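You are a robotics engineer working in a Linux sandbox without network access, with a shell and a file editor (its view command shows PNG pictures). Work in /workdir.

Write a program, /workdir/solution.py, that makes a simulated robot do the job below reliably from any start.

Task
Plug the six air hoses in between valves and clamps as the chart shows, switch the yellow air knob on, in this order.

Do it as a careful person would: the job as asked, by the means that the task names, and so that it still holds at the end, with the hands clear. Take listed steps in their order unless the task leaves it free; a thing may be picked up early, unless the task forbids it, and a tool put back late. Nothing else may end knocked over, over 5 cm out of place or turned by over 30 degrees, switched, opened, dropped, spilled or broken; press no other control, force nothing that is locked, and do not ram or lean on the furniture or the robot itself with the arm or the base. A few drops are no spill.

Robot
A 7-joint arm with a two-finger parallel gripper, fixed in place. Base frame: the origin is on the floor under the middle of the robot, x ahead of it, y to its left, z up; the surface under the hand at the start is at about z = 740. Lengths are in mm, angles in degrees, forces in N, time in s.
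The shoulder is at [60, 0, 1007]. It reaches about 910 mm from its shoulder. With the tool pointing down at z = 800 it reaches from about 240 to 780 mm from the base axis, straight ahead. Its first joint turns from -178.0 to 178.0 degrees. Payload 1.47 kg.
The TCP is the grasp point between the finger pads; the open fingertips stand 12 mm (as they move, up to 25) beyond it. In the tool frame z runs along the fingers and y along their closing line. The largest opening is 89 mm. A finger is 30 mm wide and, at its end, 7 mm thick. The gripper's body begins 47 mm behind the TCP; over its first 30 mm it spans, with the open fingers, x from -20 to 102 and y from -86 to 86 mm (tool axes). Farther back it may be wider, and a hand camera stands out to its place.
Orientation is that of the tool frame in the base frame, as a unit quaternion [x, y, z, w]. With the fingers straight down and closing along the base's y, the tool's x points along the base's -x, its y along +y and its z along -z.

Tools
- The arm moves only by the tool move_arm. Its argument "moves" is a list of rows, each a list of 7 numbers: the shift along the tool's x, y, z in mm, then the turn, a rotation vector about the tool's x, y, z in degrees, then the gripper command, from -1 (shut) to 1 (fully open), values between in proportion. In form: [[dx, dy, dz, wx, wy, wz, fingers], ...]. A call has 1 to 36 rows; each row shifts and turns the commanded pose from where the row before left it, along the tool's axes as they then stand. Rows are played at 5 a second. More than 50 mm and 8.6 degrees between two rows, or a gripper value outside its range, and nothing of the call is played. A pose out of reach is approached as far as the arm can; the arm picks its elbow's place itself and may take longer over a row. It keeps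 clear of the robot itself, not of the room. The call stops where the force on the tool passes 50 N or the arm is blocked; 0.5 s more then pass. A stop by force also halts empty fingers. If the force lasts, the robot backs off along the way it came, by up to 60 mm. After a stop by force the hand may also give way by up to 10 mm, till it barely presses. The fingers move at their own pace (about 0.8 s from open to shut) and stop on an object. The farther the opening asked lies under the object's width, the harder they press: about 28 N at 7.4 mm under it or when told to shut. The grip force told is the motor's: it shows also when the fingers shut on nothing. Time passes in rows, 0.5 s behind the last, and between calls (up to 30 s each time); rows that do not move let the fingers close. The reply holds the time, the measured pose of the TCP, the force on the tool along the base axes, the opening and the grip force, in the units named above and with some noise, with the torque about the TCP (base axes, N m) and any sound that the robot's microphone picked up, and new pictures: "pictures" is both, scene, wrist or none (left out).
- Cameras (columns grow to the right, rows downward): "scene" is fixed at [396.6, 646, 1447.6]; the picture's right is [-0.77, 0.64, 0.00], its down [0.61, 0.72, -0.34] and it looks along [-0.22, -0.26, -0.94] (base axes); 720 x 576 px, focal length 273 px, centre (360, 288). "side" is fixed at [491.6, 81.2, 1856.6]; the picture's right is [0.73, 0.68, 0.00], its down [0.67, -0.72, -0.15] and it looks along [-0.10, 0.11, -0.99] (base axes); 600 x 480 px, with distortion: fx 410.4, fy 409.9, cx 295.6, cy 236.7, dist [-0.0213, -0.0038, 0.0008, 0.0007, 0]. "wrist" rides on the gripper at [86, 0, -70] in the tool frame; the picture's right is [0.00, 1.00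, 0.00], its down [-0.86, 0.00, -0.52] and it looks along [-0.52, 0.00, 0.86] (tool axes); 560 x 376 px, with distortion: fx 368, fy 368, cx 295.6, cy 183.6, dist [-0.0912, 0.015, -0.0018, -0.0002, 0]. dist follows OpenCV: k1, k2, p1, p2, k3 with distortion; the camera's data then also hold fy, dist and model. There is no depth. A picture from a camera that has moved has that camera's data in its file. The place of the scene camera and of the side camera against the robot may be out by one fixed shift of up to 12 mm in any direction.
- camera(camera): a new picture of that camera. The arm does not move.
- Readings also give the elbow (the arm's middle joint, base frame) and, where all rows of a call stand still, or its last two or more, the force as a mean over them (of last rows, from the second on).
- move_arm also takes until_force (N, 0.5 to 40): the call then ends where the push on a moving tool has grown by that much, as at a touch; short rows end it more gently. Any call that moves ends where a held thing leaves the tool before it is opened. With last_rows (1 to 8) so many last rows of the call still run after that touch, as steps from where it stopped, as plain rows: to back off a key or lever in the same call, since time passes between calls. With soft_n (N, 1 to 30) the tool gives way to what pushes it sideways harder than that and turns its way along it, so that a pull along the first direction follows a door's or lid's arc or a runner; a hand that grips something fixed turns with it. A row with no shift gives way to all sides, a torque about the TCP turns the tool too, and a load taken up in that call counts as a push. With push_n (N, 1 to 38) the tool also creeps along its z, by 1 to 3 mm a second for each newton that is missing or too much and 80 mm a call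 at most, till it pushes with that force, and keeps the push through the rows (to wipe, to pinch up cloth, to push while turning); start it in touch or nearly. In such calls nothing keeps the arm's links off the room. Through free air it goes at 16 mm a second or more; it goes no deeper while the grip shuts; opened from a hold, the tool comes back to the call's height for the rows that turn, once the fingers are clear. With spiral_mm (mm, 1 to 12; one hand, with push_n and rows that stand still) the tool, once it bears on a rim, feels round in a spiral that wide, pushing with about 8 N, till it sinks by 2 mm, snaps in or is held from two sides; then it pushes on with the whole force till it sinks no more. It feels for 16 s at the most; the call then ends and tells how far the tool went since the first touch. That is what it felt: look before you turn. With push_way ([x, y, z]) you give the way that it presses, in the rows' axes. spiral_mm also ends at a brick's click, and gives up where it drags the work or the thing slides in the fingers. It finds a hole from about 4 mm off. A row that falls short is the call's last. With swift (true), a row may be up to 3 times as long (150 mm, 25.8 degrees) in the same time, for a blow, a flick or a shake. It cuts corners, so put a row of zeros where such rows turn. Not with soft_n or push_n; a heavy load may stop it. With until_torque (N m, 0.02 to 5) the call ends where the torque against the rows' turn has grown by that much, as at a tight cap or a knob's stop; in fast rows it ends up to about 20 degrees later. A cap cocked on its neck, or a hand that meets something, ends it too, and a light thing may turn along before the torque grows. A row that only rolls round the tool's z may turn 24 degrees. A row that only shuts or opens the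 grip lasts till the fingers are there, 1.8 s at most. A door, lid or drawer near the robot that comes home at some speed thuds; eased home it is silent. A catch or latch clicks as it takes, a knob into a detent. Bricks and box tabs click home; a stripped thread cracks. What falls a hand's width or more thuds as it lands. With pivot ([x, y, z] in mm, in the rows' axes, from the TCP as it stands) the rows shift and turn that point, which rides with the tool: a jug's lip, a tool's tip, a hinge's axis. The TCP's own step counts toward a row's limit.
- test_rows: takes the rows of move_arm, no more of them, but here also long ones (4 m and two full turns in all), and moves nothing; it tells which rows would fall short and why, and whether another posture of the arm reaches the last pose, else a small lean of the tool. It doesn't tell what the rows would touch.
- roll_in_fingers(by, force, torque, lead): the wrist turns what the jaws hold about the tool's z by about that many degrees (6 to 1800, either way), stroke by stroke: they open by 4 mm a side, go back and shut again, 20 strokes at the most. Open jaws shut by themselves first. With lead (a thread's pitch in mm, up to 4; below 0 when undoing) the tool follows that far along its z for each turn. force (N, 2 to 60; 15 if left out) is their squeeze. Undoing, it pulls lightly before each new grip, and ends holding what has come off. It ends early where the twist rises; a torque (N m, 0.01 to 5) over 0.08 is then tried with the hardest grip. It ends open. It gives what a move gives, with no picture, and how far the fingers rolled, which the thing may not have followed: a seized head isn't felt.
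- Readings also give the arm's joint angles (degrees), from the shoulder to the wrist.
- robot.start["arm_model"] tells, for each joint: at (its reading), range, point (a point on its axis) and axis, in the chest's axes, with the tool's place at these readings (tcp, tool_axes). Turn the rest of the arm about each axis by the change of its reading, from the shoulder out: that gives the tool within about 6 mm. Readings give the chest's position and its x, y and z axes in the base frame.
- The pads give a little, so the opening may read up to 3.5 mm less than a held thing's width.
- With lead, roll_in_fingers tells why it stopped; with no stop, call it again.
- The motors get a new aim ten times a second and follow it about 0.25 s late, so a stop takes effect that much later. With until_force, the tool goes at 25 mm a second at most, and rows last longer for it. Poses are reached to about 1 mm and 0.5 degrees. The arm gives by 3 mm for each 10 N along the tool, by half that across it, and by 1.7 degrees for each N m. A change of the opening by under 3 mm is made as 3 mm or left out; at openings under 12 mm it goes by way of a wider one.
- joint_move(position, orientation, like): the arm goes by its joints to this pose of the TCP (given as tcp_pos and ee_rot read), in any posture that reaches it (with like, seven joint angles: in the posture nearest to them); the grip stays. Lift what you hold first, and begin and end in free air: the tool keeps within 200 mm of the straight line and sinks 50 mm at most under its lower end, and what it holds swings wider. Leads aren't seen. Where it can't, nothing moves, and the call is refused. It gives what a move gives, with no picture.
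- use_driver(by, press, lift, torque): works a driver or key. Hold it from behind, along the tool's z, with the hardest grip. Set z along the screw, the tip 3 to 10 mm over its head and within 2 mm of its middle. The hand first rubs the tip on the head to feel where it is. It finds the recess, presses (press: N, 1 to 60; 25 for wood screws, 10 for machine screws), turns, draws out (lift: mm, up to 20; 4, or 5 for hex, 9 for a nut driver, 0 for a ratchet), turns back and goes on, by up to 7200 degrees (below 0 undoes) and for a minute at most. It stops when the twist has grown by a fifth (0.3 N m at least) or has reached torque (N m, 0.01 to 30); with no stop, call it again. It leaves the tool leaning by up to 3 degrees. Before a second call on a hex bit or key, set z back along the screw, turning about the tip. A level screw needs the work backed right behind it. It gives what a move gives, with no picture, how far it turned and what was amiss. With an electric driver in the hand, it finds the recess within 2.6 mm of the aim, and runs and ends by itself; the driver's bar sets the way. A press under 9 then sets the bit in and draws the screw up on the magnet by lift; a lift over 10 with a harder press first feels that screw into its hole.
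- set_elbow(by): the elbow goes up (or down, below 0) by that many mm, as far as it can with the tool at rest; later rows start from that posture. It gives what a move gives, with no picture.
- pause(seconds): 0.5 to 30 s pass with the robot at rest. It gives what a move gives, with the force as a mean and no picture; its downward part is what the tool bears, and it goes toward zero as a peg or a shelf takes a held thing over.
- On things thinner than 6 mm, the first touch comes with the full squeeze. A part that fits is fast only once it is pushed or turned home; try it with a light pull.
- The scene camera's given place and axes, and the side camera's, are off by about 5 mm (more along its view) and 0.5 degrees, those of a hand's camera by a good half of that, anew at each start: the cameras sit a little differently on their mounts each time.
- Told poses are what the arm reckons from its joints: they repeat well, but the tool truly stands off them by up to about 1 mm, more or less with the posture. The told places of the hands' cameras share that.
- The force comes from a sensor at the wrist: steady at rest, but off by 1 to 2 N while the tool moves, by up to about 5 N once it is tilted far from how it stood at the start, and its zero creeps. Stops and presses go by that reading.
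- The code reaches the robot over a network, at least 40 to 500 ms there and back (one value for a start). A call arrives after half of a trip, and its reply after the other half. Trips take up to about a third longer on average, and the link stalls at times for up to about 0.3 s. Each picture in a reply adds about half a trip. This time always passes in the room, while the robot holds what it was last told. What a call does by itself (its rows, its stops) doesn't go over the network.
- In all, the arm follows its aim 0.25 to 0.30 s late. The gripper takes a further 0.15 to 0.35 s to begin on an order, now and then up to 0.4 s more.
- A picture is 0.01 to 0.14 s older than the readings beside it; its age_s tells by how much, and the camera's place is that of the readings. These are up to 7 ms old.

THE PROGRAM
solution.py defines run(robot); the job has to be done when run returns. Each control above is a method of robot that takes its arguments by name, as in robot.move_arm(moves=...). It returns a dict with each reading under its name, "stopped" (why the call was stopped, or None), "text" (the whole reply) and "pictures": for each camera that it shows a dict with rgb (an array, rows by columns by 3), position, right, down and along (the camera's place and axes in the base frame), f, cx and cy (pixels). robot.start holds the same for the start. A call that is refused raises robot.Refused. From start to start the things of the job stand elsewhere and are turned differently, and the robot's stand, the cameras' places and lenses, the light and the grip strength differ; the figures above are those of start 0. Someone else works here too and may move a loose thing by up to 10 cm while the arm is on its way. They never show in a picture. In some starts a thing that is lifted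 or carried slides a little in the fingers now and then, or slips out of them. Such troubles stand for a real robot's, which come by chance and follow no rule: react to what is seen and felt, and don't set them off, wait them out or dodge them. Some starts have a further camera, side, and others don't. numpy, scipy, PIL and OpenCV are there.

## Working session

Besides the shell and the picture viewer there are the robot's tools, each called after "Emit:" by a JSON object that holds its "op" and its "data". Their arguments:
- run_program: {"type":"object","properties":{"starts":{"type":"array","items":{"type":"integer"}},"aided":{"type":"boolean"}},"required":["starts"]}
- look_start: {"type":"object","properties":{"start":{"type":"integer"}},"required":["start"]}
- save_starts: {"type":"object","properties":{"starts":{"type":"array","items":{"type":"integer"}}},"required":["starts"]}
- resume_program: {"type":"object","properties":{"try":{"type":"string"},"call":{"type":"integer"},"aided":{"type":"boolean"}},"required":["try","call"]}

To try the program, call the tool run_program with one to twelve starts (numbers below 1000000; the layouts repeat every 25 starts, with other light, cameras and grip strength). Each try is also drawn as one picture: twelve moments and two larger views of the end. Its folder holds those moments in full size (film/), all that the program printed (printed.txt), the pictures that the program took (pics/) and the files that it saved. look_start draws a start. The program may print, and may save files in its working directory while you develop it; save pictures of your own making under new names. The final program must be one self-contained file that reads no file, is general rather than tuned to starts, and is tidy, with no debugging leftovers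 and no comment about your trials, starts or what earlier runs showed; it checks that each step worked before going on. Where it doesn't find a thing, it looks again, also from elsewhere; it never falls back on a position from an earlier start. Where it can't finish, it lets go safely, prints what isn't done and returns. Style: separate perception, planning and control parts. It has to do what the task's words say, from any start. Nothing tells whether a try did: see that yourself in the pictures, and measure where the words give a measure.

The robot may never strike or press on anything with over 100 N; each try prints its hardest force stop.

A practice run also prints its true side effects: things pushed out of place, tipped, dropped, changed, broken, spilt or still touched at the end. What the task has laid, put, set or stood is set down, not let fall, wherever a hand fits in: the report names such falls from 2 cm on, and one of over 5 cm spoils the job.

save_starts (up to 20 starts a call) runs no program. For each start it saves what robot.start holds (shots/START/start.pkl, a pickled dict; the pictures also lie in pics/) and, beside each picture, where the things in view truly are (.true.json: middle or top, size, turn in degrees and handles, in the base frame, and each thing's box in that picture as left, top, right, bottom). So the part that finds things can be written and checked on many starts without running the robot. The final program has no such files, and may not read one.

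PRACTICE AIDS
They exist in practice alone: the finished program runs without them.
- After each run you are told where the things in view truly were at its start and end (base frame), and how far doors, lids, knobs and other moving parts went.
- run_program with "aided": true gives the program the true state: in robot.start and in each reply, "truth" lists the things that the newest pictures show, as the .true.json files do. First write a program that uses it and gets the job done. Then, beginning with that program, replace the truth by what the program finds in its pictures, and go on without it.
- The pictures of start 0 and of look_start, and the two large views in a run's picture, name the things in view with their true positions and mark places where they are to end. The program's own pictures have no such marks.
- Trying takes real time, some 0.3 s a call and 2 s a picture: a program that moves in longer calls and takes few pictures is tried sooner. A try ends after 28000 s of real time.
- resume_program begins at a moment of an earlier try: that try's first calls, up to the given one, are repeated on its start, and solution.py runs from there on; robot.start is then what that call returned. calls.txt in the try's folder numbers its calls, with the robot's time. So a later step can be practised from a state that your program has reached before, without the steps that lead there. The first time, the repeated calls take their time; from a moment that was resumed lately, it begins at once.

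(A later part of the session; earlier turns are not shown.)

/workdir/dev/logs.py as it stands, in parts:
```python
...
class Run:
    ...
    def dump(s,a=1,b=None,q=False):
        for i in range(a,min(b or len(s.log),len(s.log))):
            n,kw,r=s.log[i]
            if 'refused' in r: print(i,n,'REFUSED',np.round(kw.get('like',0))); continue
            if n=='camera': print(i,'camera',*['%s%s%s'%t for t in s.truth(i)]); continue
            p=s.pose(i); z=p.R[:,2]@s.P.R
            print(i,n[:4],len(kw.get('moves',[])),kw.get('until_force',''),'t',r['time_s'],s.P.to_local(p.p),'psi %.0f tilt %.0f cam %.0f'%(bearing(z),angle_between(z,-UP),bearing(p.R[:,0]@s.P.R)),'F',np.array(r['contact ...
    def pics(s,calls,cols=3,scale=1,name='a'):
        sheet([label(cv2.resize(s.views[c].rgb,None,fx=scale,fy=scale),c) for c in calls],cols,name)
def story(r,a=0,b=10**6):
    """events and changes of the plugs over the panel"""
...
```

```bash
cd /workdir; cat src/g_job.py; cat dev/tap.py; cat dev/mk.sh
```

```text
# =================================================================================================
# The job
# =================================================================================================

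MOST_TRIES = 9
SURE = 0.72


class Job:
    def __init__(self, robot):
        self.arm = Arm(robot)
        self.overviews = {name: View(picture) for name, picture in robot.start["pictures"].items()}
        self.room = None
        self.last_seen, self.laid = {}, []
        self.placings = {}
        self.failures = Counter()
        self.hoses, self.air_on = {}, False

    def look_from(self, poses):
        """A picture from the easiest of some (penalty, pose), or None if none can be reached."""
        for posture in best_viewpoints(self.room, poses, self.arm.joints)[:3]:
            try:
                self.arm.travel_to(self.room, posture)
            except Refusal:
                continue
            return self.arm.look()
        return None

    def look_down_at(self, u, v, z, reach, rolls):
        room = self.room
        return self.look_from([
            (tilt + 10 * k, looking_pose(room.place(u, v, z), room.way(0, tilt), reach,
                                         room.way(roll)))
            for k, roll in enumerate(rolls) for tilt in (0, 10, 20, 30)])

    def find_panel(self):
        """Find the panel, and learn from it how the wrist camera is set."""
        cameras = [view.eye.p for name, view in self.overviews.items() if name != "wrist"]
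        guesses = sorted(map(guess_panel, self.overviews.values()), key=lambda guess: -guess[0])
        sweep = [panel_frame(*(500 * heading(angle)), angle) for angle in (0, 45, -45)]
        for guess in [frame for _, frame in guesses] + sweep:
            room = self.room = Room(guess, cameras)
            views = [self.look_down_at(20, 0, 790, 380, (-60, 60, -120, 120))]
            if views[0] is None:
                continue
            guess = guess_panel(views[0])[1]
            if len(find_rings(views[0], guess)) < 6:
                continue
            room.panel = fit_panel(views, guess)[0]
            self.arm.white = plate_white(views[0], room.panel)
            for side in (1, -1):
                views.append(self.look_from([
                    (abs(angle - 90) / 3, looking_pose(room.place(10, 0, 790), room.way(
                        -side * angle, 25), 250, room.way(-side * angle)))
                    for angle in (45, 60, 75, 90)]))
            room.panel, self.arm.mount = fit_panel([view for view in views if view], room.panel)
            self.arm.panel = room.panel
            return
        raise Setback("the panel was not found")

    def find_chart(self):
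        room = self.room
        for v, reach in ((130, 430), (40, 480), (220, 480), (130, 370)):
            view = self.look_from([
                (0, looking_pose(room.place(250, v, 880), room.way(0, tilt), reach, sense * UP))
                for sense in (1, -1) for tilt in (45, 55)])
            if view and (chart := read_chart(view, room.panel)):
                return chart
        raise Setback("the chart could not be read")

    def half_of(self, colour):
        """On which side of the panel (1 or -1 along v) the hoses of a colour belong."""
        def tint(side):
            area = level_grid(self.room.panel, np.arange(-200.0, 150, 3),
                              side * np.arange(210.0, 480, 3), LYING_Z)
            return sum(view.sample(view.maps[colour], area).sum()
                       for view in self.overviews.values())

        return max((1, -1), key=tint)

    def loose_hoses(self, colour):
        """How many hoses of a colour are in no port."""
        started = [*self.room.loose_arches, *(ports[0] for ports in self.room.arches)]
        return len(VALVES) - sum(tint == colour for _, tint in started)

    def survey_bench(self, colour):
        """Look for the hoses of a colour beside the panel; returns them and all plugs seen.

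        The looks go to where hoses were last, to plugs whose hose is not yet traced, and further.
        """
        room, half = self.room, self.half_of(colour)
        usual = [room.place(u, half * v, LYING_Z) for u, v in (
            (0, 340), (-40, 445), (-130, 355), (130, 355), (0, 255), (0, 535), (0, -340))]
        hoses, plugs, views, seen = [], [], [], []
        while len(hoses) < min(self.loose_hoses(colour), len(VALVES) if len(seen) < 4 else 1):
            odd = [plug.at(-70) for plug in plugs if not any(plug in hose.plugs for hose in hoses)]
            spots = [spot for spot in odd + self.last_seen.get(colour, []) + usual
                     if all(distance(spot, other) > 55 for other in seen)]
            if not spots:
                break
            seen.append(spots[0])
            u, v, _ = room.panel.to_local(spots[0])
            outward = 1 if v > 0 else -1
            if view := self.look_down_at(u, v - 65 * outward, LYING_Z, 460,
                                         -outward * np.array([90, 70, 110])):
                views.append(view)
                hoses, plugs = find_hoses(views, colour, room.panel)
        return hoses, plugs

    def remember(self, colour, lines):
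        """Aim the next looks for a colour's hoses at these lines: at all, then at each."""
        self.last_seen[colour] = [(points.min(axis=0) + points.max(axis=0)) / 2
                                  for points in ([np.vstack(lines), *lines] if lines else [])]

    def look_round(self, place, views, reach=410):
        """Add to some pictures of a place one from another side."""
        view = self.look_from(side_views(self.room, place, views, reach))
        return views + [view] if view else views

    def survey_panel(self):
        views = []
        for _ in range(3):
            views = self.look_round(self.room.place(20, 0, 800), views, 440)
        return views

    def find_strays(self, colour, hoses):
        """The loose plugs of a colour on and near the panel that belong to none of these hoses."""
        room, known = self.room, bench_beads([], [plug for hose in hoses for plug in hose.plugs])
        plugs = find_loose_plugs(self.survey_panel(), colour, room.panel, room.seated,
                                 (BENCH_FRONT, 270, -215, 215, 700, 1000))
        return [plug for sureness, plug in plugs
                if sureness > SURE and distance(known[:, :3], plug.centre).min(initial=99) > 12]

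    def grasp(self, colour, take):
        """Take hold of a hose and lift it; returns its first plug in the tool's frame."""
        arm, room, plug, pose = self.arm, self.room, take.hose.plugs[0], take.pose
        arm.travel_to(room, take.posture)
        arm.go(take.lead_in(room)[-1], opening=take.opening)
        if take.from_bench and take.width == PLUG_WIDTH:
            seen, fit = fit_plug([arm.look()], colour, plug, room.panel, (0.02, 0.02, 5, 0.01, 1))
            if fit < 0.55 or distance(seen.centre, plug.centre) > 8:
                raise Setback("the hose is not where it was seen")
            swing = turn(UP, bearing(seen.axis) - bearing(plug.axis))
            pose = pose.turned(swing, plug.centre).shifted((seen.centre - plug.centre) * [1, 1, 0])
            plug = seen
        if take.from_bench:
            plug = Plug(plug.centre + arm.settle_on_bench(pose) * UP, plug.axis)
        else:
            arm.reach_round(pose)
        arm.shut_on(take.width)
        held = plug.to_local(arm.pose)
        if take.port:
            arm.pull_out(plug.centre)
            room.unseat(take.port)
        if take.from_bench:
            arm.go(pose.raised(60), take.top, step=22)
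        else:
            arm.creep(pose.raised(80), take.top)
        return held

    def set_down(self, way, opening):
        """Lower the held hose through some poses, and let go of it near the last one."""
        arm = self.arm
        arm.go(*way[:-1], step=22)
        arm.feel(way[-1].raised(-4), 3, step=3.5)
        arm.set_fingers(opening)
        arm.go(self.room.above(arm.pose.raised(90)))

    def fetch(self, colour, options, hoses, plugs):
        """Lay a hose where it can be picked, by the best of some ways to take it; tell if one did."""
        plan = plan_fetch(self.room, options, bench_beads(hoses, plugs), self.half_of(colour),
                          self.arm.joints)
        if plan:
            take, way, posture = plan
            self.remember(colour, [hose.line for hose in hoses])
            held = self.grasp(colour, take)
            self.arm.travel_to(self.room, posture, held)
            self.set_down(way, take.width + 14)
            laid = held.to_world(way[-1])
            self.laid.append(laid.centre)
            self.remember(colour, [laid_line(laid, take.hose.side)]
                          + [hose.line for hose in hoses if hose is not take.hose])
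        return plan is not None

    def repeat_cost(self, hose):
        """What speaks against moving a hose once more, above all by the same plug."""
        laid = np.reshape(self.laid, (-1, 3))
        return sum(50 * np.sum(distance(laid, plug.centre) < 25)
                   for plug in hose.plugs + hose.plugs[:1])

    def choose_take(self, colour, placings):
        """A way to pick a hose for plugging, once one has been moved to allow it where need be."""
        room = self.room
        least = min(placing.cost for placing in placings.values())
        for moved in range(5):
            hoses, plugs = self.survey_bench(colour)
            if len(hoses) < self.loose_hoses(colour):
                strays = self.find_strays(colour, hoses) or ([] if hoses else plugs)
                options = [option for plug in strays[:4] for option in stray_options(room, plug)]
                if self.fetch(colour, options, hoses, plugs):
                    continue
            beads = bench_beads(hoses, plugs)
            ends = [(placings[end.side].cost - least if end.side in placings else 100.0, end)
                    for hose in hoses for end in (hose, hose.reversed())]
            suited = [(cost, end) for cost, end in ends
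                      if cost < 15 + 25 * moved and end.side in placings]
            if take := plan_pick(room, suited, beads, self.arm.joints):
                self.remember(colour, [hose.line for hose in hoses
                                       if take.hose.plugs[0] not in hose.plugs])
                return take
            options = [(cost * end.untwisted + extra + tangle_cost(end) + self.repeat_cost(end),
                        take, stiff) for cost, end in ends
                       for extra, take, stiff in pinch_options(room, end, beads)]
            if not self.fetch(colour, options, hoses, plugs):
                raise Setback(f"no {colour} hose can be taken" if hoses else f"no {colour} hose was found")
        raise Setback(f"no {colour} hose came to lie so that it can be picked")

    def seat_plug(self, colour, port, grip, seat):
        """Put the plug that is held over its port into it."""
        arm, room = self.arm, self.room
        seen, fit = fit_held_plug(arm.look(), colour, grip, room.panel)
        if fit < 0.5:
            raise Setback("the plug does not lie well in the fingers")
        home = room.seated_plug(port)
        seat = holding_pose(seen, home, leaning(seat))
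        arm.enter_port(seat, home.centre)
        snapped = arm.push_home(seat, home.centre)
        deep = arm.pose.p[2] - seat.p[2] < 2
        arm.ease()
        if deep and not snapped:
            arm.set_fingers(OPENING)
            seat = holding_pose(FIRM_GRIP, home, leaning(seat))
            arm.reach_round(seat.raised(5))
            arm.shut_on(PLUG_WIDTH)
            snapped = arm.push_home(seat, home.centre)
            arm.ease()
        if not (snapped or deep and arm.holds_fast()):
            raise Setback("the plug did not go home")

    def withdraw(self):
        """Let go and get into open air, by another way if the hand catches on a hose."""
        arm = self.arm
        arm.set_fingers(max(arm.opening, OPENING))
        if self.room.air_around(arm.joints) > 0:
            return
        start = arm.pose
        for way in plan_exits(self.room, start, arm.opening)[:5]:
            try:
                return arm.creep(*way)
            except Setback:
                passed = [pose for pose in way[:-1] if pose.p[2] < arm.pose.p[2] - 5]
                arm.play(passed[::-1] or way[:1], step=15)
        arm.play([self.room.above(arm.pose.raised(30))], step=15)

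    def plug_in_first(self, colour, ports):
        arm, room, state = self.arm, self.room, (ports, frozenset(self.room.seated))
        if state not in self.placings:
            self.placings[state] = plan_placings(room, ports, arm.joints)
        if not self.placings[state]:
            raise Setback("the ports cannot be reached")
        take = self.choose_take(colour, self.placings[state])
        placing = self.placings[state][take.hose.side]
        grip = pinched(self.grasp(colour, take))
        way, first = placing.way_in(room), placing.ports[0]
        try:
            found = best_posture(room, way + [placing.seat] + room.way_out(placing.seat), arm.joints)
            arm.travel_to(room, found[1] if found else placing.posture, grip)
            arm.go(way[1], step=22)
            arm.wait(2)
            arm.go(*way[2:], step=12)
            self.seat_plug(colour, first, grip, placing.seat)
        except Setback:
            if arm.holding:
                arm.creep(arm.pose.raised(20), *(pose for pose in way[::-1]
                                                 if pose.p[2] > arm.pose.p[2] + 20))
                arm.travel_to(room, plan_lift(room, take, arm.joints)[1], grip)
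                self.set_down([take.pose.raised(30), take.pose], OPENING)
            raise
        room.seat_first(first, placing.landing)
        self.withdraw()

    def find_loose_end(self, colour, first):
        """The free plug of the hose that is plugged into a port, and the pictures taken of it.

        The hose is too stiff to let that plug lie flat, as those on the bench do.
        """
        room, (u, v, _) = self.room, PORTS[first]
        likely = room.loose_arches[first][-1, :3] - PLUG_TIP * UP
        views = self.look_round(likely, self.look_round(likely, []))
        for reach in (190, 250, 320):
            views = self.look_round(likely, views, 410 + max(reach - 210, 0))
            zone = (u - reach, u + reach, v - reach, v + reach, 700, 1000)
            found = find_loose_plugs(views, colour, room.panel, room.seated, zone, on_bench=False)
            if found and found[0][0] > SURE:
                break
        if not found:
            raise DeadEnd("the loose plug was not found")
        _, plug = max(found, key=lambda pair: pair[0] - distance(pair[1].centre, likely) / 800)
        return plug, views

    def unplug(self, colour, first):
        """Pull out a hose that has one plug in, and lay it on the bench for a new beginning."""
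        hoses, plugs = self.survey_bench(colour)
        if not self.fetch(colour, unplugging_options(self.room, first), hoses, plugs):
            raise Setback("the hose cannot be taken out again")

    def plug_in_second(self, colour, first, port, limit):
        arm, room = self.arm, self.room
        plug, views = self.find_loose_end(colour, first)
        room.seat_first(first, plug)
        plan = plan_transfer(room, plug, first, second_seatings(room, first, port), arm.joints, limit)
        if plan is None:
            raise DeadEnd("the loose plug stands where it cannot be taken")
        arm.travel_to(room, plan.posture)
        arm.go(backed_off(plan.take), opening=OPENING, step=25)
        plug, fit = fit_plug(views + [arm.look()], colour, plug, room.panel)
        if fit < 0.55:
            raise Setback("the loose plug is not where it was seen")
        take, carry = holding_pose(plan.grip, plug, plan.take.R[:, 2]), plan.path()[1:-1]
        arm.reach_round(take)
        arm.shut_on(PLUG_WIDTH)
        grip = pinched(plug.to_local(arm.pose))
        try:
            arm.creep(*carry, plan.seat.raised(50))
            self.seat_plug(colour, port, grip, plan.seat)
        except Setback:
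            if arm.holding:
                reached = np.argmin([distance(pose.p, arm.pose.p) for pose in carry])
                arm.play([arm.pose.raised(25), *carry[reached::-1]], step=15, spin=6)
                arm.feel(take.raised(-4), 3, step=3.5)
            raise
        room.seat_second(first, port)
        self.withdraw()

    def recover(self):
        """Set down what the hand may still hold, and get clear."""
        arm = self.arm
        if arm.holding:
            arm.feel(arm.pose.raised(BENCH_Z - arm.pose.p[2]), 3, step=5)
        self.withdraw()

    def attempt(self, name, step, *arguments):
        """Try a step; after a setback get clear, or give up if it has failed too often."""
        try:
            return step(*arguments)
        except Setback as setback:
            print(f"Setback at {name}: {setback}")
            self.failures[name] += 1
            self.recover()
            if self.failures[name] >= MOST_TRIES:
                raise
            return setback

    def connect(self, name, ports):
        """Plug in a hose from wherever it is, and start it anew if its second plug will not go in."""
        room, colour = self.room, ports[0][1]
        if not room.seated.intersection(ports):
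            self.attempt(name, self.plug_in_first, colour, ports)
            return
        first, second = sorted(ports, key=room.seated.__contains__, reverse=True)
        for _ in range(3):
            setback = self.attempt(name, self.plug_in_second, colour, first, second,
                                   320 + 50 * self.failures[name])
            if setback is None or second in room.seated:
                return
            if isinstance(setback, DeadEnd):
                break
        self.attempt(name, self.unplug, colour, first)

    def check_plugs(self):
        """Look whether all plugs are still in, and forget those that are not."""
        room, views = self.room, self.survey_panel()
        gone = [port for port in sorted(room.seated)
                if any(shows_no_plug(view, room.seated_plug(port)) for view in views)]
        for port in gone:
            room.unseat(port)
        if gone:
            raise Setback(f"no plug shows in {gone}")

    def read_knob(self):
        for u, v in ((0, 0), (-30, -30), (30, -30)):
            view = self.look_down_at(KNOB[0] + u, KNOB[1] + v, KNOB[2], 300, (90, 45, 135, 180))
            angle = knob_angle(view, self.room.panel) if view else None
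            if angle is not None:
                return angle
        raise Setback("the knob was not seen")

    def switch_on(self):
        arm, room = self.arm, self.room
        for _ in range(3):
            angle = self.read_knob()
            if angle > 80:
                return
            plan = plan_knob(room, angle if angle > 8 else 0.0, arm.joints)
            if plan is None:
                raise Setback("the knob cannot be reached")
            poses, posture = plan
            arm.travel_to(room, posture)
            arm.go(poses[0].raised(40), opening=OPENING, step=30)
            arm.reach_round(poses[0])
            arm.shut_on(KNOB_WIDTH)
            arm.play(poses[1:], spin=3, until_torque=0.8)
            arm.set_fingers(OPENING)
            arm.creep(arm.pose.raised(40), room.above(arm.pose.raised(40)))
        raise Setback("the knob did not turn")

    def open_hoses(self):
        """The hoses that are not in yet, one that has been begun first."""
        seated = self.room.seated if self.room else set()
        return sorted((name for name, ports in self.hoses.items() if not seated.issuperset(ports)),
                      key=lambda name: seated.isdisjoint(self.hoses[name]))

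    def do(self):
        self.find_panel()
        self.hoses = plan_order(self.find_chart())
        while not self.air_on:
            while names := self.open_hoses():
                self.connect(names[0], self.hoses[names[0]])
                if self.arm.heard("pop") or not self.open_hoses():
                    self.attempt("the check", self.check_plugs)
            self.air_on = self.attempt("the air knob", self.switch_on) is None


def run(robot):
    job = Job(robot)
    try:
        job.do()
        print("Done: six hoses are plugged in and the air is on.")
    except Setback as setback:
        undone = job.open_hoses() if job.hoses else ["all six hoses"]
        print(f"Gave up, as {setback}. Not done: {', '.join(undone + ['the air knob'])}.")

# ---- dev only ----
import pickle, time, traceback
NOTES = []
class Tap:
    def __init__(s, robot):
        s._r = robot; s.start = robot.start; s.Refused = robot.Refused; s.log = [('start', {}, robot.start)]; s.t0 = time.time()
    def __getattr__(s, name):
        f = getattr(s._r, name)
        def call(**kw):
            try: r = f(**kw)
            except s.Refused as e:
                s.log.append((name, kw, {'refused': str(e)})); print('REFUSED', name, str(e)[:100]); raise
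            s.log.append((name, kw, r)); return r
        return call
def _plain(x, d=0):
    if isinstance(x, View): return ('view', getattr(x, 'call', None))
    if isinstance(x, Room): return ('room', _plain(x.panel), set(x.seated), dict(x.arches), dict(x.loose_arches), x.cameras)
    if hasattr(x, '__dataclass_fields__'): return (type(x).__name__, {k: _plain(getattr(x, k)) for k in x.__dataclass_fields__})
    if isinstance(x, (list, tuple)): return type(x)(_plain(v) for v in x)
    if isinstance(x, dict): return {k: _plain(v) for k, v in x.items()}
    if isinstance(x, set): return set(x)
    if isinstance(x, (Job, Arm)): return None
    return x
_depth = [0]
def _spy(f, name, deep=True):
    def g(*a, **k):
        n = len(TAP.log); args = _plain(a); t = time.process_time(); _depth[0] += deep
        try: r = f(*a, **k)
        except Setback as e:
            NOTES.append((name, n, args, ('Setback', str(e)), len(TAP.log))); raise
        finally: _depth[0] -= deep
        if not _depth[0]: NOTES.append((name, n, args, _plain(r), len(TAP.log)))
        return r
    return g
for _n in 'fit_panel plate_white read_chart find_hoses fit_plug fit_held_plug find_loose_plugs knob_angle plan_pick plan_fetch plan_placings plan_transfer plan_knob'.split() + globals().get('SPIED', []):
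    if _n in globals(): globals()[_n] = _spy(globals()[_n], _n)
for _c in (Job, Arm):
    for _n in 'grasp enter_port set_down seat_plug plug_in_first plug_in_second switch_on push_home holds_fast recover shut_on unplug check_plugs withdraw'.split():
        if hasattr(_c, _n): setattr(_c, _n, _spy(getattr(_c, _n), _n, False))
_look = Arm.look
def _l(self):
    v = _look(self); v.call = len(TAP.log) - 1; return v
Arm.look = _l
_run = run
def run(robot):
    global TAP
    TAP = t = Tap(robot)
    try: _run(t)
    except Exception: print(traceback.format_exc()[-900:])
    finally:
        last = [r for _, _, r in t.log if 'time_s' in r][-1]
        print('real %.0f cpu %.0f robot %.0f calls %d' % (time.time() - t.t0, time.process_time(), last['time_s'], len(t.log)))
        pickle.dump((t.log, NOTES), open('log.pkl', 'wb'))
#!/bin/bash
# mk.sh extra...  -> solution.py from the parts in src plus extras from dev
cd /workdir/dev; cat ../src/[a-g]_*.py > lib.py; cat lib.py "$@" > /workdir/solution.py; python3 -m py_compile /workdir/solution.py
```

```bash
cd /workdir/dev; cat logs.py; cat t16.py; cat t21.py; cat resume.py; cat x8.py; ls /workdir/runs | tail -15
```

```text
from lib import *
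import pickle, glob
def read(run):
    return pickle.load(open(f'/workdir/runs/{run}/log.pkl','rb'))
def views_of(log, mount=np.zeros(6), white=np.ones(3), P=None):
    out=[]; last=None
    for i,(name,kw,r) in enumerate(log):
        if 'tcp_pos' in r: last=r
        if i and 'wrist' in r.get('pictures',{}):
            v=View(r['pictures']['wrist'],Pose(np.array(last['tcp_pos']),Rotation.from_quat(last['ee_rot']).as_matrix()),last['finger_gap']); v.correct(mount,white,P); v.call=i; out.append(v)
    return out
def surveys():
    for d in sorted(glob.glob('/workdir/runs/00[89]_*')):
        run=d.split('/')[-1]; log,notes=read(run); p,R,mount,white=notes[0]
        vs=views_of(log,mount,white); 
        yield run.split('start')[1], Pose(p,R), vs, ({'blue':vs[3:5],'red':vs[6:8]} if len(vs)==8 else {'blue':vs[3:4],'red':vs[5:6]})
def sheet(ims,cols,name='a'):
    h=max(i.shape[0] for i in ims); w=max(i.shape[1] for i in ims); M=np.zeros((h*-(-len(ims)//cols),w*cols,3),np.uint8)
    for k,i in enumerate(ims): M[k//cols*h:k//cols*h+i.shape[0],k%cols*w:k%cols*w+i.shape[1]]=np.clip(i,0,255)
    cv2.imwrite(f'/workdir/tmp/{name}.png',M[...,::-1])
def label(im,t):
    im=np.ascontiguousarray(np.clip(im,0,255).astype(np.uint8)); cv2.putText(im,str(t),(3,16),0,0.55,(255,255,0),2); return im
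np.set_printoptions(suppress=True, precision=1, linewidth=200)
def thaw(x):
    if isinstance(x,tuple) and len(x)==2 and isinstance(x[0],str) and isinstance(x[1],dict) and x[0] in globals(): 
        try: return globals()[x[0]](**{k:thaw(v) for k,v in x[1].items()})
        except TypeError: return {k:thaw(v) for k,v in x[1].items()}
    if isinstance(x,tuple) and len(x)==6 and isinstance(x[0],str) and x[0]=='room':
        r=Room(thaw(x[1]),x[5]); r.seated,r.arches=x[2:4]; r.loose_arches=x[4] if isinstance(x[4],dict) else {}; return r
    if isinstance(x,(list,tuple)): return type(x)(thaw(v) for v in x)
    if isinstance(x,dict): return {k:thaw(v) for k,v in x.items()}
    return x
class Run:
    def __init__(s,run):
        s.name=run; s.log,notes=read(run); s.notes=[(n,a,thaw(args),thaw(r),b) for n,a,args,r,b in notes]
        fp=[n for n in s.notes if n[0]=='fit_panel']; s.P,s.mount=fp[-1][3]; s.white=[n for n in s.notes if n[0]=='plate_white'][-1][3]
        s.views={v.call:v for v in views_of(s.log,s.mount,s.white,s.P)}
    def pose(s,i):
        while 'tcp_pos' not in s.log[i][2]: i-=1
        r=s.log[i][2]; return Pose(np.array(r['tcp_pos']),Rotation.from_quat(r['ee_rot']).as_matrix())
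    def of(s,name): return [n for n in s.notes if n[0]==name]
    def truth(s,i,zmin=752): return [(t['name'][0],s.P.to_local(np.array(t['centre'])).round(),t['tilt']) for t in s.log[i][2].get('truth',[]) if 'plug' in t['name'] and t['centre'][2]>zmin]
    def dump(s,a=1,b=None,q=False):
        for i in range(a,min(b or len(s.log),len(s.log))):
            n,kw,r=s.log[i]
            if 'refused' in r: print(i,n,'REFUSED',np.round(kw.get('like',0))); continue
            if n=='camera': print(i,'camera',*['%s%s%s'%t for t in s.truth(i)]); continue
            p=s.pose(i); z=p.R[:,2]@s.P.R
            print(i,n[:4],len(kw.get('moves',[])),kw.get('until_force',''),'t',r['time_s'],s.P.to_local(p.p),'psi %.0f tilt %.0f cam %.0f'%(bearing(z),angle_between(z,-UP),bearing(p.R[:,0]@s.P.R)),'F',np.array(r['contact_force'])@s.P.R,'gap',r['finger_gap'],r.get('heard',''),(r['stopped'] or '')[:60],np.round(r['joint angles']).astype(int) if q else '')
    def pics(s,calls,cols=3,scale=1,name='a'):
        sheet([label(cv2.resize(s.views[c].rgb,None,fx=scale,fy=scale),c) for c in calls],cols,name)
def story(r,a=0,b=10**6):
    """events and changes of the plugs over the panel"""
    ev={}
    for n in r.notes:
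        if n[0] in ('plug_in_first','plug_in_second','unplug','grasp','seat_plug','set_down','recover','switch_on','check_plugs'):
            ev.setdefault(n[1],[]).insert(0,n[0]+(' '+''.join(n[2][2]) if n[0]=='seat_plug' else ''))
            if isinstance(n[3],tuple) and n[3] and isinstance(n[3][0],str) and n[3][0]=='Setback' and n[0] in('plug_in_first','plug_in_second','switch_on'): ev.setdefault(n[4],[]).insert(0,'!!'+n[3][1][:40])
    last={}
    for i,(n,kw,x) in enumerate(r.log):
        if not a<=i<b: continue
        out=list(ev.get(i,[]))
        for c,p,t in r.truth(i):
            if abs(p[1])>200: continue
            key=next((k for k,v in last.items() if v[0]==c and distance(v[1],p)<1.8 and abs(v[2]-t)<5),None)
            if key is None: out.append('%s(%d,%d,%d)%d'%(c,*p,t)); last={k:v for k,v in last.items() if not(v[0]==c and distance(v[1],p)<8)}; last[i,len(out)]=(c,p,t)
        if x.get('heard'): out.append(str(x['heard']))
        if out: print(i,' '.join(out),end=' | ')
    print()
def arches(r,a=0,b=10**6):
    """changes of the hoses over the panel: centroid, top"""
    last=[]
    for i,(n,kw,x) in enumerate(r.log):
        if not a<=i<b: continue
        out=[]
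        for t in x.get('truth',[]):
            if 'air hose' in t['name']:
                c=r.P.to_local(np.array(t['centre'])); k=np.append(c,t['top_z'])
                if abs(c[1])<200 and 760<c[2]<960 and not any(n==t['name'] and distance(k,o)<7 for n,o in last):
                    last=[(n,o) for n,o in last if not(n==t['name'] and distance(k,o)<25)]+[(t['name'],k)]; out.append('%s(%d,%d,%d)^%d'%(t['name'][0],*k))
        if out: print(i,*out,end=' | ')
    print()
import sys
from logs import *
r=Run(sys.argv[1]); a,b=(int(x) for x in sys.argv[2:4])
for n in r.notes:
    if not a<=n[1]<b: continue
    if n[0]=='find_hoses':
        print(n[1],'hoses',[(h.side,h.untwisted,[(r.P.to_local(p.centre)[:2].round().tolist(),round(bearing(p.axis@r.P.R))) for p in h.plugs]) for h in n[3][0]],len(n[3][1]))
    if n[0]=='plan_placings': print(n[1],'placings',n[2][1],{s:(round(p.cost),p.ports[0][0]) for s,p in n[3].items()})
    if n[0]=='plan_pick': print(n[1],'pick ends',len(n[2][1]),n[3] is not None)
    if n[0]=='plan_fetch':
        if n[3]: t,w,_=n[3]; print(n[1],'fetch side',t.hose.side,'w',t.width,r.P.to_local(t.pose.p).round(),'->',r.P.to_local(w[-1].p).round())
        else: print(n[1],'fetch none',len(n[2][1]))
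    if n[0] in('plug_in_first','plug_in_second'): print(n[1],n[4],n[0],n[2][2:4],n[3])
from logs import *
import sys,glob
for name in sys.argv[1:]:
    r=Run(name); out=[]
    for n in r.of('plug_in_first'):
        pk=[m for m in r.of('plan_pick') if n[1]<=m[1]<=n[4] and m[3]]
        sp=[m for m in r.of('seat_plug') if n[1]<=m[1]<=n[4]]
        if not pk or not sp: continue
        g=[m for m in r.of('grasp') if n[1]<=m[1]<=n[4]][-1]; take=pk[-1][3]; side=take.hose.side; grip=pinched(g[3])
        a=g[4]-1; js=[i for i in range(a,sp[0][1]) if 'joint angles' in r.log[i][2] and (i==a or r.log[i][0]=='joint_move')]
        q=np.vstack([segment_points(np.array(r.log[i][2]['joint angles']),np.array(r.log[j][2]['joint angles']),12) for i,j in zip(js,js[1:])])
        R=link_frames(q)[1][:,6]; gt=np.einsum('nji,j->ni',R,-UP)
        fwd=unit(np.array([0,0,1.])-grip.axis*grip.axis[2]); nat=-side*np.cross(-grip.axis,fwd)
        ga,gf,gn=gt@grip.axis,gt@fwd,gt@nat
        seat=sp[0][2][4]; port=sp[0][2][2]; pi=[i for i in range(a,sp[0][1]) if r.log[i][0]=='pause'][0]
        h=r.pose(pi).to_world(grip.centre)
        ts=[np.array(t['centre'])-h for t in r.log[pi][2].get('truth',[]) if 'plug' in t['name'] and port[1] in t['name'] and t['centre'][2]>803]
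        ts=[t for t in ts if 40<np.linalg.norm(t)<300]
        hang='%4.0f r%3.0f d%3.0f'%(-side*wrapped(bearing(ts[0])-bearing(seat.R[:,2])),np.hypot(*ts[0][:2]),-ts[0][2]) if ts else '-'
        T=r.log[js[-1]][2]['time_s']-r.log[a][2]['time_s']
        out.append('%s s%2d nat %3.0f..%3.0f fwd %3.0f ax %3.0f hang %s'%(port[0]+port[1][0],side,100*gn.min(),100*gn.max(),100*gf.min(),100*ga.min(),hang))
    print(name[4:],' | '.join(o for o in out if not o.endswith('-')))
# resume.py run call  -> ctx.py with make_job(robot) holding the state of that moment
import sys
from logs import *
r=Run(sys.argv[1]); call=int(sys.argv[2])
rooms=[(n[1],a) for n in r.notes for a in n[2] if isinstance(a,Room)]
before=[x for x in rooms if x[0]<=call+1]; room=max(before or rooms[:1],key=lambda x:x[0])[1]
seated=set(room.seated)
for n in r.of('seat_plug'):
    if n[4]<=call+1 and n[3] is None: seated.add(n[2][2])
L=lambda x: 'None' if x is None else 'np.array(%s)'%np.round(x,5).tolist()
open('ctx.py','w').write(f'''
def make_job(robot):
    robot.start.setdefault('pictures', {{}})
    job = Job(robot); job.overviews = {{}}
    room = job.room = Room(Pose({L(r.P.p)}, Rotation.from_matrix({L(r.P.R)}).as_matrix()), {L(room.cameras)})
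    job.arm.panel = room.panel; job.arm.mount, job.arm.white = {L(r.mount)}, {L(r.white)}
    job.arm.opening = 0.0 if job.arm.gap < 17 else job.arm.gap
    room.seated = {seated!r}; room.loose_arches = {{{', '.join('%r: %s'%(k,L(v)) for k,v in room.loose_arches.items())}}}
    for a, b in {list(room.arches)!r}: room.arches[a, b] = arch_beads(room.seated_plug(a), room.seated_plug(b))
    NOTES.append(('fit_panel', 0, (), _plain((room.panel, job.arm.mount)), 0)); NOTES.append(('plate_white', 0, (), job.arm.white, 0))
    return job
''')
print('seated',seated)

def run(robot):
    job = make_job(robot); arm = job.arm; room = job.room
    job.half_of = lambda colour: 1 if colour == 'blue' else -1
    first = ('B', 'blue')
    grip = Plug(BENCH_GRIP.centre + 1.5 * UP @ holding_pose(BENCH_GRIP, Plug(np.zeros(3), heading(0)), -UP).R, BENCH_GRIP.axis)
    job.seat_plug('blue', first, grip, arm.pose)
    room.seat_first(first, Plug(room.place(45, 75, 773), -UP))
    job.withdraw()
    print(job.attempt('x', job.unplug, 'blue', first))
    ports = (('1', 'blue'), first)
    for _ in range(4):
        if not room.seated.issuperset(ports): job.connect('x', ports)
    job.attempt('c', job.check_plugs)
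023_start0
024_start0
025_start0
026_start0
026_start13
026_start17
026_start2
027_start26
027_start28
027_start29
027_start30
027_start31
027_start32
027_start33
027_start34
```

```bash
cd /workdir/dev; cat ../runs/027_start29/printed.txt; python3 t16.py 027_start29 0 330; python3 -c "
from logs import *
r=Run('027_start29'); story(r,0,330); print(sorted(r.views)[:70])"
```

```text
Setback at the blue hose 2-A: the loose plug stands where it cannot be taken
Setback at the red hose 1-B: the arm was stopped: stopped in row 6: the held thing left the tool; the commanded pose is now the measured one
Setback at the blue hose 3-C: no blue hose came to lie so that it can be picked
Setback at the blue hose 3-C: no blue hose came to lie so that it can be picked
Setback at the blue hose 3-C: no blue hose came to lie so that it can be picked
Setback at the blue hose 3-C: the arm was stopped: stopped in row 7: the held thing left the tool; the commanded pose is now the measured one
Setback at the blue hose 3-C: no blue hose came to lie so that it can be picked
Setback at the blue hose 3-C: the arm was stopped: stopped in row 6: the held thing left the tool; the commanded pose is now the measured one
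Setback at the blue hose 3-C: no blue hose came to lie so that it can be picked
Setback at the blue hose 3-C: the arm was stopped: stopped in row 4: the held thing left the tool; the commanded pose is now the measured one
Setback at the blue hose 3-C: the arm was stopped: stopped in row 9: the held thing left the tool; the commanded pose is now the measured one
Gave up, as the arm was stopped: stopped in row 9: the held thing left the tool; the commanded pose is now the measured one. Not done: the blue hose 3-C, the red hose 3-C, the air knob.
real 6008 cpu 240 robot 3331 calls 1430
10 placings (('1', 'blue'), ('B', 'blue')) {-1: (174, '1'), 1: (196, '1')}
13 hoses [(1, np.True_, [([-126.0, 266.0], -80), ([-75.0, 275.0], -80)]), (1, np.True_, [([-26.0, 222.0], -75), ([24.0, 238.0], -70)]), (1, np.True_, [([77.0, 269.0], -55), ([122.0, 296.0], -55)])] 6
13 pick ends 3 True
10 47 plug_in_first ((('1', 'blue'), ('B', 'blue')),) None
47 84 plug_in_second (('1', 'blue'), ('B', 'blue')) None
84 placings (('2', 'blue'), ('A', 'blue')) {-1: (147, 'A'), 1: (155, 'A')}
87 hoses [(-1, np.True_, [([-77.0, 273.0], -80), ([-126.0, 268.0], -80)]), (1, np.True_, [([76.0, 268.0], -55), ([122.0, 295.0], -55)])] 4
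87 pick ends 4 True
84 122 plug_in_first ((('2', 'blue'), ('A', 'blue')),) None
122 131 plug_in_second (('A', 'blue'), ('2', 'blue')) ('Setback', 'the loose plug stands where it cannot be taken')
134 hoses [(-1, np.True_, [([122.0, 296.0], -55), ([77.0, 269.0], -55)])] 2
134 fetch side -1 w 14.4 [ 37. 127. 824.] -> [-73. 314. 768.]
153 hoses [(1, np.True_, [([77.0, 269.0], -60), ([120.0, 295.0], -60)])] 3
155 hoses [(1, np.True_, [([77.0, 269.0], -60), ([120.0, 295.0], -60)])] 3
157 hoses [(1, np.True_, [([77.0, 269.0], -60), ([120.0, 295.0], -60)])] 3
159 hoses [(1, np.True_, [([77.0, 269.0], -60), ([120.0, 295.0], -60)])] 3
165 fetch none 0
165 pick ends 2 True
150 199 plug_in_first ((('2', 'blue'), ('A', 'blue')),) None
199 233 plug_in_second (('A', 'blue'), ('2', 'blue')) None
233 placings (('1', 'red'), ('B', 'red')) {-1: (192, '1'), 1: (184, '1')}
235 hoses [(1, np.True_, [([-103.0, -235.0], 85), ([-158.0, -230.0], 90)]), (1, np.True_, [([16.0, -300.0], 55), ([-24.0, -267.0], 55)]), (1, np.True_, [([172.0, -257.0], 60), ([130.0, -232.0], 60)])] 6
235 pick ends 6 False
235 fetch side 1 w 14.4 [  10. -309.  770.] -> [ -10. -321.  770.]
251 hoses [(1, np.True_, [([173.0, -257.0], 60), ([129.0, -230.0], 60)]), (-1, np.True_, [([-136.0, -230.0], 90), ([-119.0, -232.0], 100)]), (-1, np.False_, [([-149.0, -372.0], -120), ([-40.0, -368.0], -55)])] 7
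251 pick ends 6 False
251 fetch side 1 w 14.4 [ -46. -359.  770.] -> [ -10. -329.  770.]
233 259 plug_in_first ((('1', 'red'), ('B', 'red')),) ('Setback', 'the arm was stopped: stopped in row 6: the held thing left the tool; the commanded pose is now the measured one')
262 hoses [(-1, np.True_, [([131.0, -232.0], 60), ([174.0, -256.0], 60)]), (-1, np.True_, [([-136.0, -233.0], 90), ([-118.0, -220.0], 105)]), (-1, np.False_, [([-150.0, -371.0], -125), ([-55.0, -380.0], -65)])] 6
262 pick ends 6 False
262 fetch side -1 w 14.4 [ 123. -241.  770.] -> [ 141. -242.  770.]
278 hoses [(1, np.True_, [([66.0, -283.0], -70), ([144.0, -251.0], -55)]), (-1, np.False_, [([-151.0, -371.0], -120), ([-56.0, -378.0], -65)])] 5
280 hoses [(-1, np.True_, [([-136.0, -232.0], 90), ([-116.0, -231.0], 110)]), (1, np.True_, [([66.0, -283.0], -70), ([144.0, -251.0], -55)]), (-1, np.False_, [([-152.0, -369.0], -125), ([-56.0, -378.0], -65)])] 6
280 pick ends 6 False
280 fetch side 1 w 14.4 [ -59. -366.  770.] -> [ -29. -388.  770.]
295 hoses [(-1, np.True_, [([-128.0, -222.0], 90), ([-76.0, -224.0], 90)]), (1, np.True_, [([-27.0, -400.0], -90), ([105.0, -362.0], -55)]), (-1, np.True_, [([144.0, -252.0], -55), ([66.0, -284.0], -60)])] 6
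295 pick ends 6 True
260 326 plug_in_first ((('1', 'red'), ('B', 'red')),) None
326 354 plug_in_second (('1', 'red'), ('B', 'red')) None
10 plug_in_first | 13 grasp | 22 b(-95,104,1028)20 b(-57,68,1159)6 | 23 b(-95,128,895)15 b(-56,69,1039)6 | 24 b(-98,126,898)15 | 25 b(-91,112,773)6 b(-33,47,851)6 | 26 seat_plug 1blue b(-86,104,773)10 | 27 b(-83,104,773)7 b(-30,48,822)6 | 28 b(-32,49,815)6 | 29 b(-31,50,811)6 | 30 b(-30,51,815)7 | 31 b(-30,51,811)6 | 32 b(-32,46,816)7 | 33 b(-33,46,813)7 | 34 b(-29,52,815)7 | 35 b(-30,52,810)7 | 38 b(-83,102,773)4 b(-31,50,809)3 | 39 b(-86,97,772)15 b(-31,48,805)2 | 40 b(-86,95,772)18 | 42 b(-85,98,773)12 b(-31,48,803)2 | 43 b(-31,48,799)1 snap | 47 plug_in_second | 62 b(44,24,852)2 | 63 b(32,1,846)2 | 64 seat_plug Bblue | 65 b(34,0,820)3 | 66 b(35,2,814)2 | 67 b(35,2,809)3 | 68 b(35,5,813)4 | 69 b(35,5,810)4 | 70 b(33,0,814)3 | 71 b(33,0,810)3 | 72 b(35,1,814)3 | 73 b(34,2,808)3 | 76 b(34,2,806)3 | 77 b(34,2,803)2 | 80 b(34,0,797)1 snap | 84 plug_in_first | 87 grasp | 97 b(-189,172,851)20 b(-6,173,1127)41 | 98 b(148,123,972)23 b(30,145,1158)1 | 99 b(124,70,813)16 b(30,146,1038)1 | 100 b(129,63,815)17 | 101 b(127,92,770)31 b(33,113,849)1 | 102 seat_plug Ablue | 103 b(126,94,770)32 b(33,112,821)2 | 104 b(35,111,814)2 | 105 b(127,96,770)35 b(35,113,809)2 | 106 b(37,111,814)2 | 107 b(37,111,811)2 | 108 b(31,113,813)2 | 109 b(32,113,810)2 | 110 b(34,112,814)3 | 111 b(35,113,808)1 | 115 b(33,113,803)1 | 118 b(34,113,797)1 snap | 122 plug_in_second | 131 recover !!the loose plug stands where it cannot be | 132 unplug | 134 grasp | 140 b(33,113,799)0 | 141 b(35,113,805)1 | 142 b(34,113,809)1 pop | 143 b(4,29,977)16 b(-91,106,1204)2 | 144 b(2,2,888)26 b(-40,160,1137)31 | 145 b(-127,170,761)28 | 146 set_down | 150 plug_in_first | 165 grasp | 175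 b(-33,144,1159)1 b(-112,147,1030)11 | 176 b(27,145,1040)1 b(-42,150,901)13 | 177 b(-47,150,909)12 | 178 b(-45,146,773)11 | 179 seat_plug Ablue | 180 b(35,113,820)1 | 181 b(33,111,814)1 | 182 b(33,111,808)3 b(-44,143,772)15 | 183 b(33,108,813)3 | 184 b(33,109,811)3 | 185 b(33,114,813)3 | 186 b(35,114,810)3 | 187 b(33,113,814)3 | 188 b(33,113,808)2 | 192 b(33,113,803)2 b(-42,143,772)15 | 194 b(-41,146,773)8 | 195 b(34,113,797)1 snap | 196 b(-42,144,773)12 | 199 plug_in_second | 212 b(-31,2,848)2 | 213 seat_plug 2blue | 214 b(-32,1,822)1 | 215 b(-30,1,816)2 | 216 b(-31,2,810)1 | 217 b(-28,5,815)2 | 218 b(-28,5,813)2 | 219 b(-33,-2,815)2 | 220 b(-33,-2,813)2 | 221 b(-31,2,815)2 | 222 b(-31,2,811)3 | 224 b(-31,2,809)2 | 226 b(-33,0,805)2 | 229 b(-32,1,800)1 snap | 233 plug_in_first | 235 grasp | 245 set_down | 251 grasp | 259 recover !!the arm was stopped: stopped in row 6: t | 260 plug_in_first | 262 grasp | 272 set_down | 280 grasp | 289 set_down | 295 grasp | 303 r(-144,-27,966)15 r(-70,-84,1178)43 | 304 r(-173,73,1032)12 r(-100,60,1160)1 | 305 r(-173,65,898)12 r(-100,59,1039)1 | 306 r(-172,65,910)12 | 307 r(-146,61,763)9 r(-69,49,849)1 | 308 seat_plug 1red r(-141,60,763)12 | 309 r(-140,58,763)9 r(-69,48,822)1 | 310 r(-69,46,817)1 | 311 r(-69,46,812)1 | 312 r(-70,43,816)1 | 313 r(-69,44,813)1 | 314 r(-140,60,763)8 r(-69,50,815)0 | 315 r(-140,58,763)7 r(-69,50,811)1 | 316 r(-140,60,763)7 | 317 r(-69,49,809)1 | 319 r(-69,48,805)1 | 320 r(-139,58,763)6 | 321 r(-69,48,803)1 | 322 r(-69,48,799)1 snap | 326 plug_in_second | 
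[2, 4, 7, 9, 12, 16, 26, 49, 52, 54, 58, 64, 86, 90, 102, 123, 125, 127, 130, 133, 152, 154, 156, 158, 160, 162, 164, 168, 179, 200, 203, 205, 208, 213, 234, 238, 250, 253, 261, 265, 277, 279, 282, 294, 297, 308, 327, 330, 332, 335, 340, 355, 358, 371, 374, 384, 405, 408, 410, 414, 419, 434, 436, 438, 440, 442, 444, 447, 450, 453]
```

```bash
cd /workdir/dev; python3 -c "
from logs import *
r=Run('027_start29'); r.pics([152,154,156,158,434,436],3,0.9); r.dump(140,152)"; cat ../runs/027_start32/printed.txt;  cat ../runs/027_start26/printed.txt
```

```text
140 move 1  t 338.8 [ 37.6 126.5 826.1] psi -106 tilt 36 cam 75 F [-0.2  1.1 -9.9] gap 14.4   
141 move 9  t 341.5 [ 38.2 126.6 831.4] psi -104 tilt 36 cam 75 F [-4.2  1.3 -1.6] gap 14.4   
142 move 1  t 342.6 [ 38.1 126.7 836. ] psi -104 tilt 36 cam 74 F [-1.8  1.1 -0.1] gap 14.4 pop  
143 move 22 6 t 360.3 [ -86.1  120.3 1231.3] psi -105 tilt 36 cam 75 F [-0.7  1.1 -1.1] gap 14.4   
144 join 0  t 362.3 [ -49.8  172.8 1162.1] psi -60 tilt 38 cam 59 F [-0.4  0.1  0.7] gap 14.4   
145 join 0  t 365.2 [ -48.   260.2 1098.4] psi 25 tilt 54 cam 25 F [ 1.1 -1.5  1.3] gap 14.4   
146 move 17  t 370.2 [-72.9 314.2 797.4] psi 24 tilt 54 cam 25 F [ 0.6 -1.3  2.3] gap 14.4   
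147 move 10 3 t 373.3 [-73.2 314.7 766.9] psi 25 tilt 54 cam 24 F [ 0.9 -1.8  2.6] gap 14.4  stopped in row 10: the force on the tool changed by as much  
148 move 1  t 374.8 [-72.7 313.9 766.8] psi 25 tilt 54 cam 24 F [ 1.1 -1.5  1.6] gap 28.5   
149 move 3  t 376.3 [-73.8 314.2 856.9] psi 25 tilt 54 cam 24 F [ 1.2 -1.5  1.7] gap 28.5   
150 join 0  t 379.0 [ 33.6 164.9 942.1] psi -6 tilt 30 cam 43 F [-0.1 -0.6  1.7] gap 28.5   
151 join 0  t 381.7 [ -41.5  184.  1103.6] psi 90 tilt 31 cam 90 F [ 0.8 -0.4 -0.8] gap 28.5   
Setback at the blue hose 1-B: the plug does not lie well in the fingers
Setback at the blue hose 2-A: the loose plug was not found
Setback at the blue hose 3-C: the loose plug stands where it cannot be taken
Setback at the blue hose 3-C: the fingers shut to 0 mm instead of 6 mm
Setback at the blue hose 3-C: the hose is not where it was seen
Setback at the blue hose 3-C: no blue hose was found
Setback at the blue hose 3-C: no blue hose was found
Setback at the blue hose 3-C: no blue hose was found
Setback at the blue hose 3-C: no blue hose was found
Setback at the blue hose 3-C: no blue hose was found
Setback at the blue hose 3-C: no blue hose was found
Gave up, as no blue hose was found. Not done: the blue hose 3-C, the red hose 3-C, the air knob.
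real 3871 cpu 194 robot 2207 calls 1079
Setback at the blue hose 2-A: the plug did not find its port
Done: six hoses are plugged in and the air is on.
real 2368 cpu 72 robot 1408 calls 669
```

View /workdir/tmp/a.png

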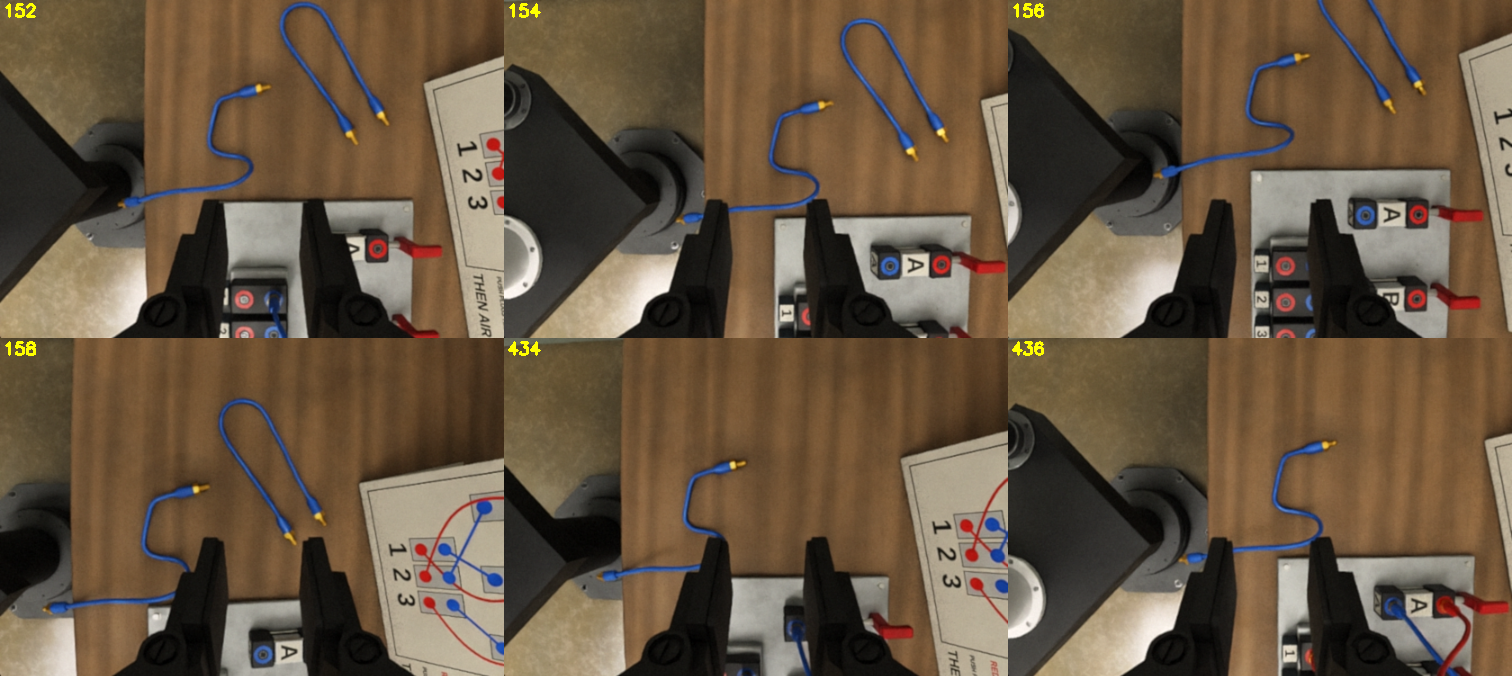

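```bash
cd /workdir/dev; python3 t16.py 027_start29 432 760 | cut -c1-200 | grep -v "hoses \[\] "; python3 -c "
from logs import *
r=Run('027_start29'); print([c for c in sorted(r.views) if 430<c<800])"
```

```text
433 placings (('3', 'blue'), ('C', 'blue')) {1: (122, 'C')}
456 fetch side 1 w 14.4 [-63. 324. 767.] -> [ -9. 223. 766.]
472 hoses [(-1, np.False_, [([2.0, 226.0], 20), ([-181.0, 117.0], 175)])] 2
472 pick ends 1 False
472 fetch side 1 w 14.4 [-173.  116.  766.] -> [ -8. 223. 766.]
497 hoses [(1, np.False_, [([0.0, 226.0], -15), ([-221.0, 135.0], 175)])] 2
497 pick ends 1 False
497 fetch side 1 w 14.4 [ -8. 228. 766.] -> [ -8. 223. 766.]
537 fetch side 1 w 14.4 [-190.  111.  768.] -> [-12. 271. 768.]
554 hoses [(-1, np.False_, [([1.0, 277.0], 20), ([-184.0, 231.0], 140)])] 2
554 pick ends 1 False
554 fetch side 1 w 14.4 [-178.  225.  766.] -> [ -8. 223. 766.]
433 568 plug_in_first ((('3', 'blue'), ('C', 'blue')),) ('Setback', 'no blue hose came to lie so that it can be picked')
573 hoses [(-1, np.False_, [([-191.0, 113.0], -170), ([3.0, 227.0], -5)])] 2
573 pick ends 1 False
573 fetch side -1 w 14.4 [-183.  115.  766.] -> [-57. 322. 766.]
592 hoses [(-1, np.False_, [([-49.0, 327.0], 30), ([-217.0, 170.0], -170)])] 2
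592 pick ends 1 False
592 fetch side 1 w 14.4 [-209.  172.  766.] -> [ -8. 223. 766.]
633 fetch side 1 w 14.4 [-192.  116.  768.] -> [-11. 272. 768.]
650 hoses [(-1, np.False_, [([3.0, 277.0], 20), ([-184.0, 221.0], 150)])] 2
650 pick ends 1 False
650 fetch side 1 w 14.4 [-177.  217.  766.] -> [ -8. 223. 766.]
690 fetch side 1 w 14.4 [-193.   89.  768.] -> [-10. 272. 767.]
569 702 plug_in_first ((('3', 'blue'), ('C', 'blue')),) ('Setback', 'no blue hose came to lie so that it can be picked')
708 hoses [(-1, np.False_, [([2.0, 277.0], 20), ([-182.0, 233.0], 140)])] 2
708 pick ends 1 False
708 fetch side 1 w 14.4 [-176.  228.  766.] -> [ -8. 223. 766.]
747 fetch side 1 w 14.4 [-196.  119.  768.] -> [-10. 272. 767.]
703 834 plug_in_first ((('3', 'blue'), ('C', 'blue')),) ('Setback', 'no blue hose came to lie so that it can be picked')
[434, 436, 438, 440, 442, 444, 447, 450, 453, 455, 469, 471, 475, 488, 490, 492, 494, 496, 499, 511, 513, 515, 517, 519, 521, 523, 525, 528, 531, 534, 536, 551, 553, 557, 570, 572, 576, 589, 591, 594, 607, 609, 611, 613, 615, 617, 619, 621, 624, 627, 630, 632, 647, 649, 653, 666, 668, 670, 672, 674, 676, 678, 681, 684, 687, 689, 705, 707, 711, 723, 725, 727, 729, 731, 733, 735, 738, 741, 744, 746, 761, 763, 767, 779, 781, 783, 785, 787, 789, 791, 794, 797]
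```

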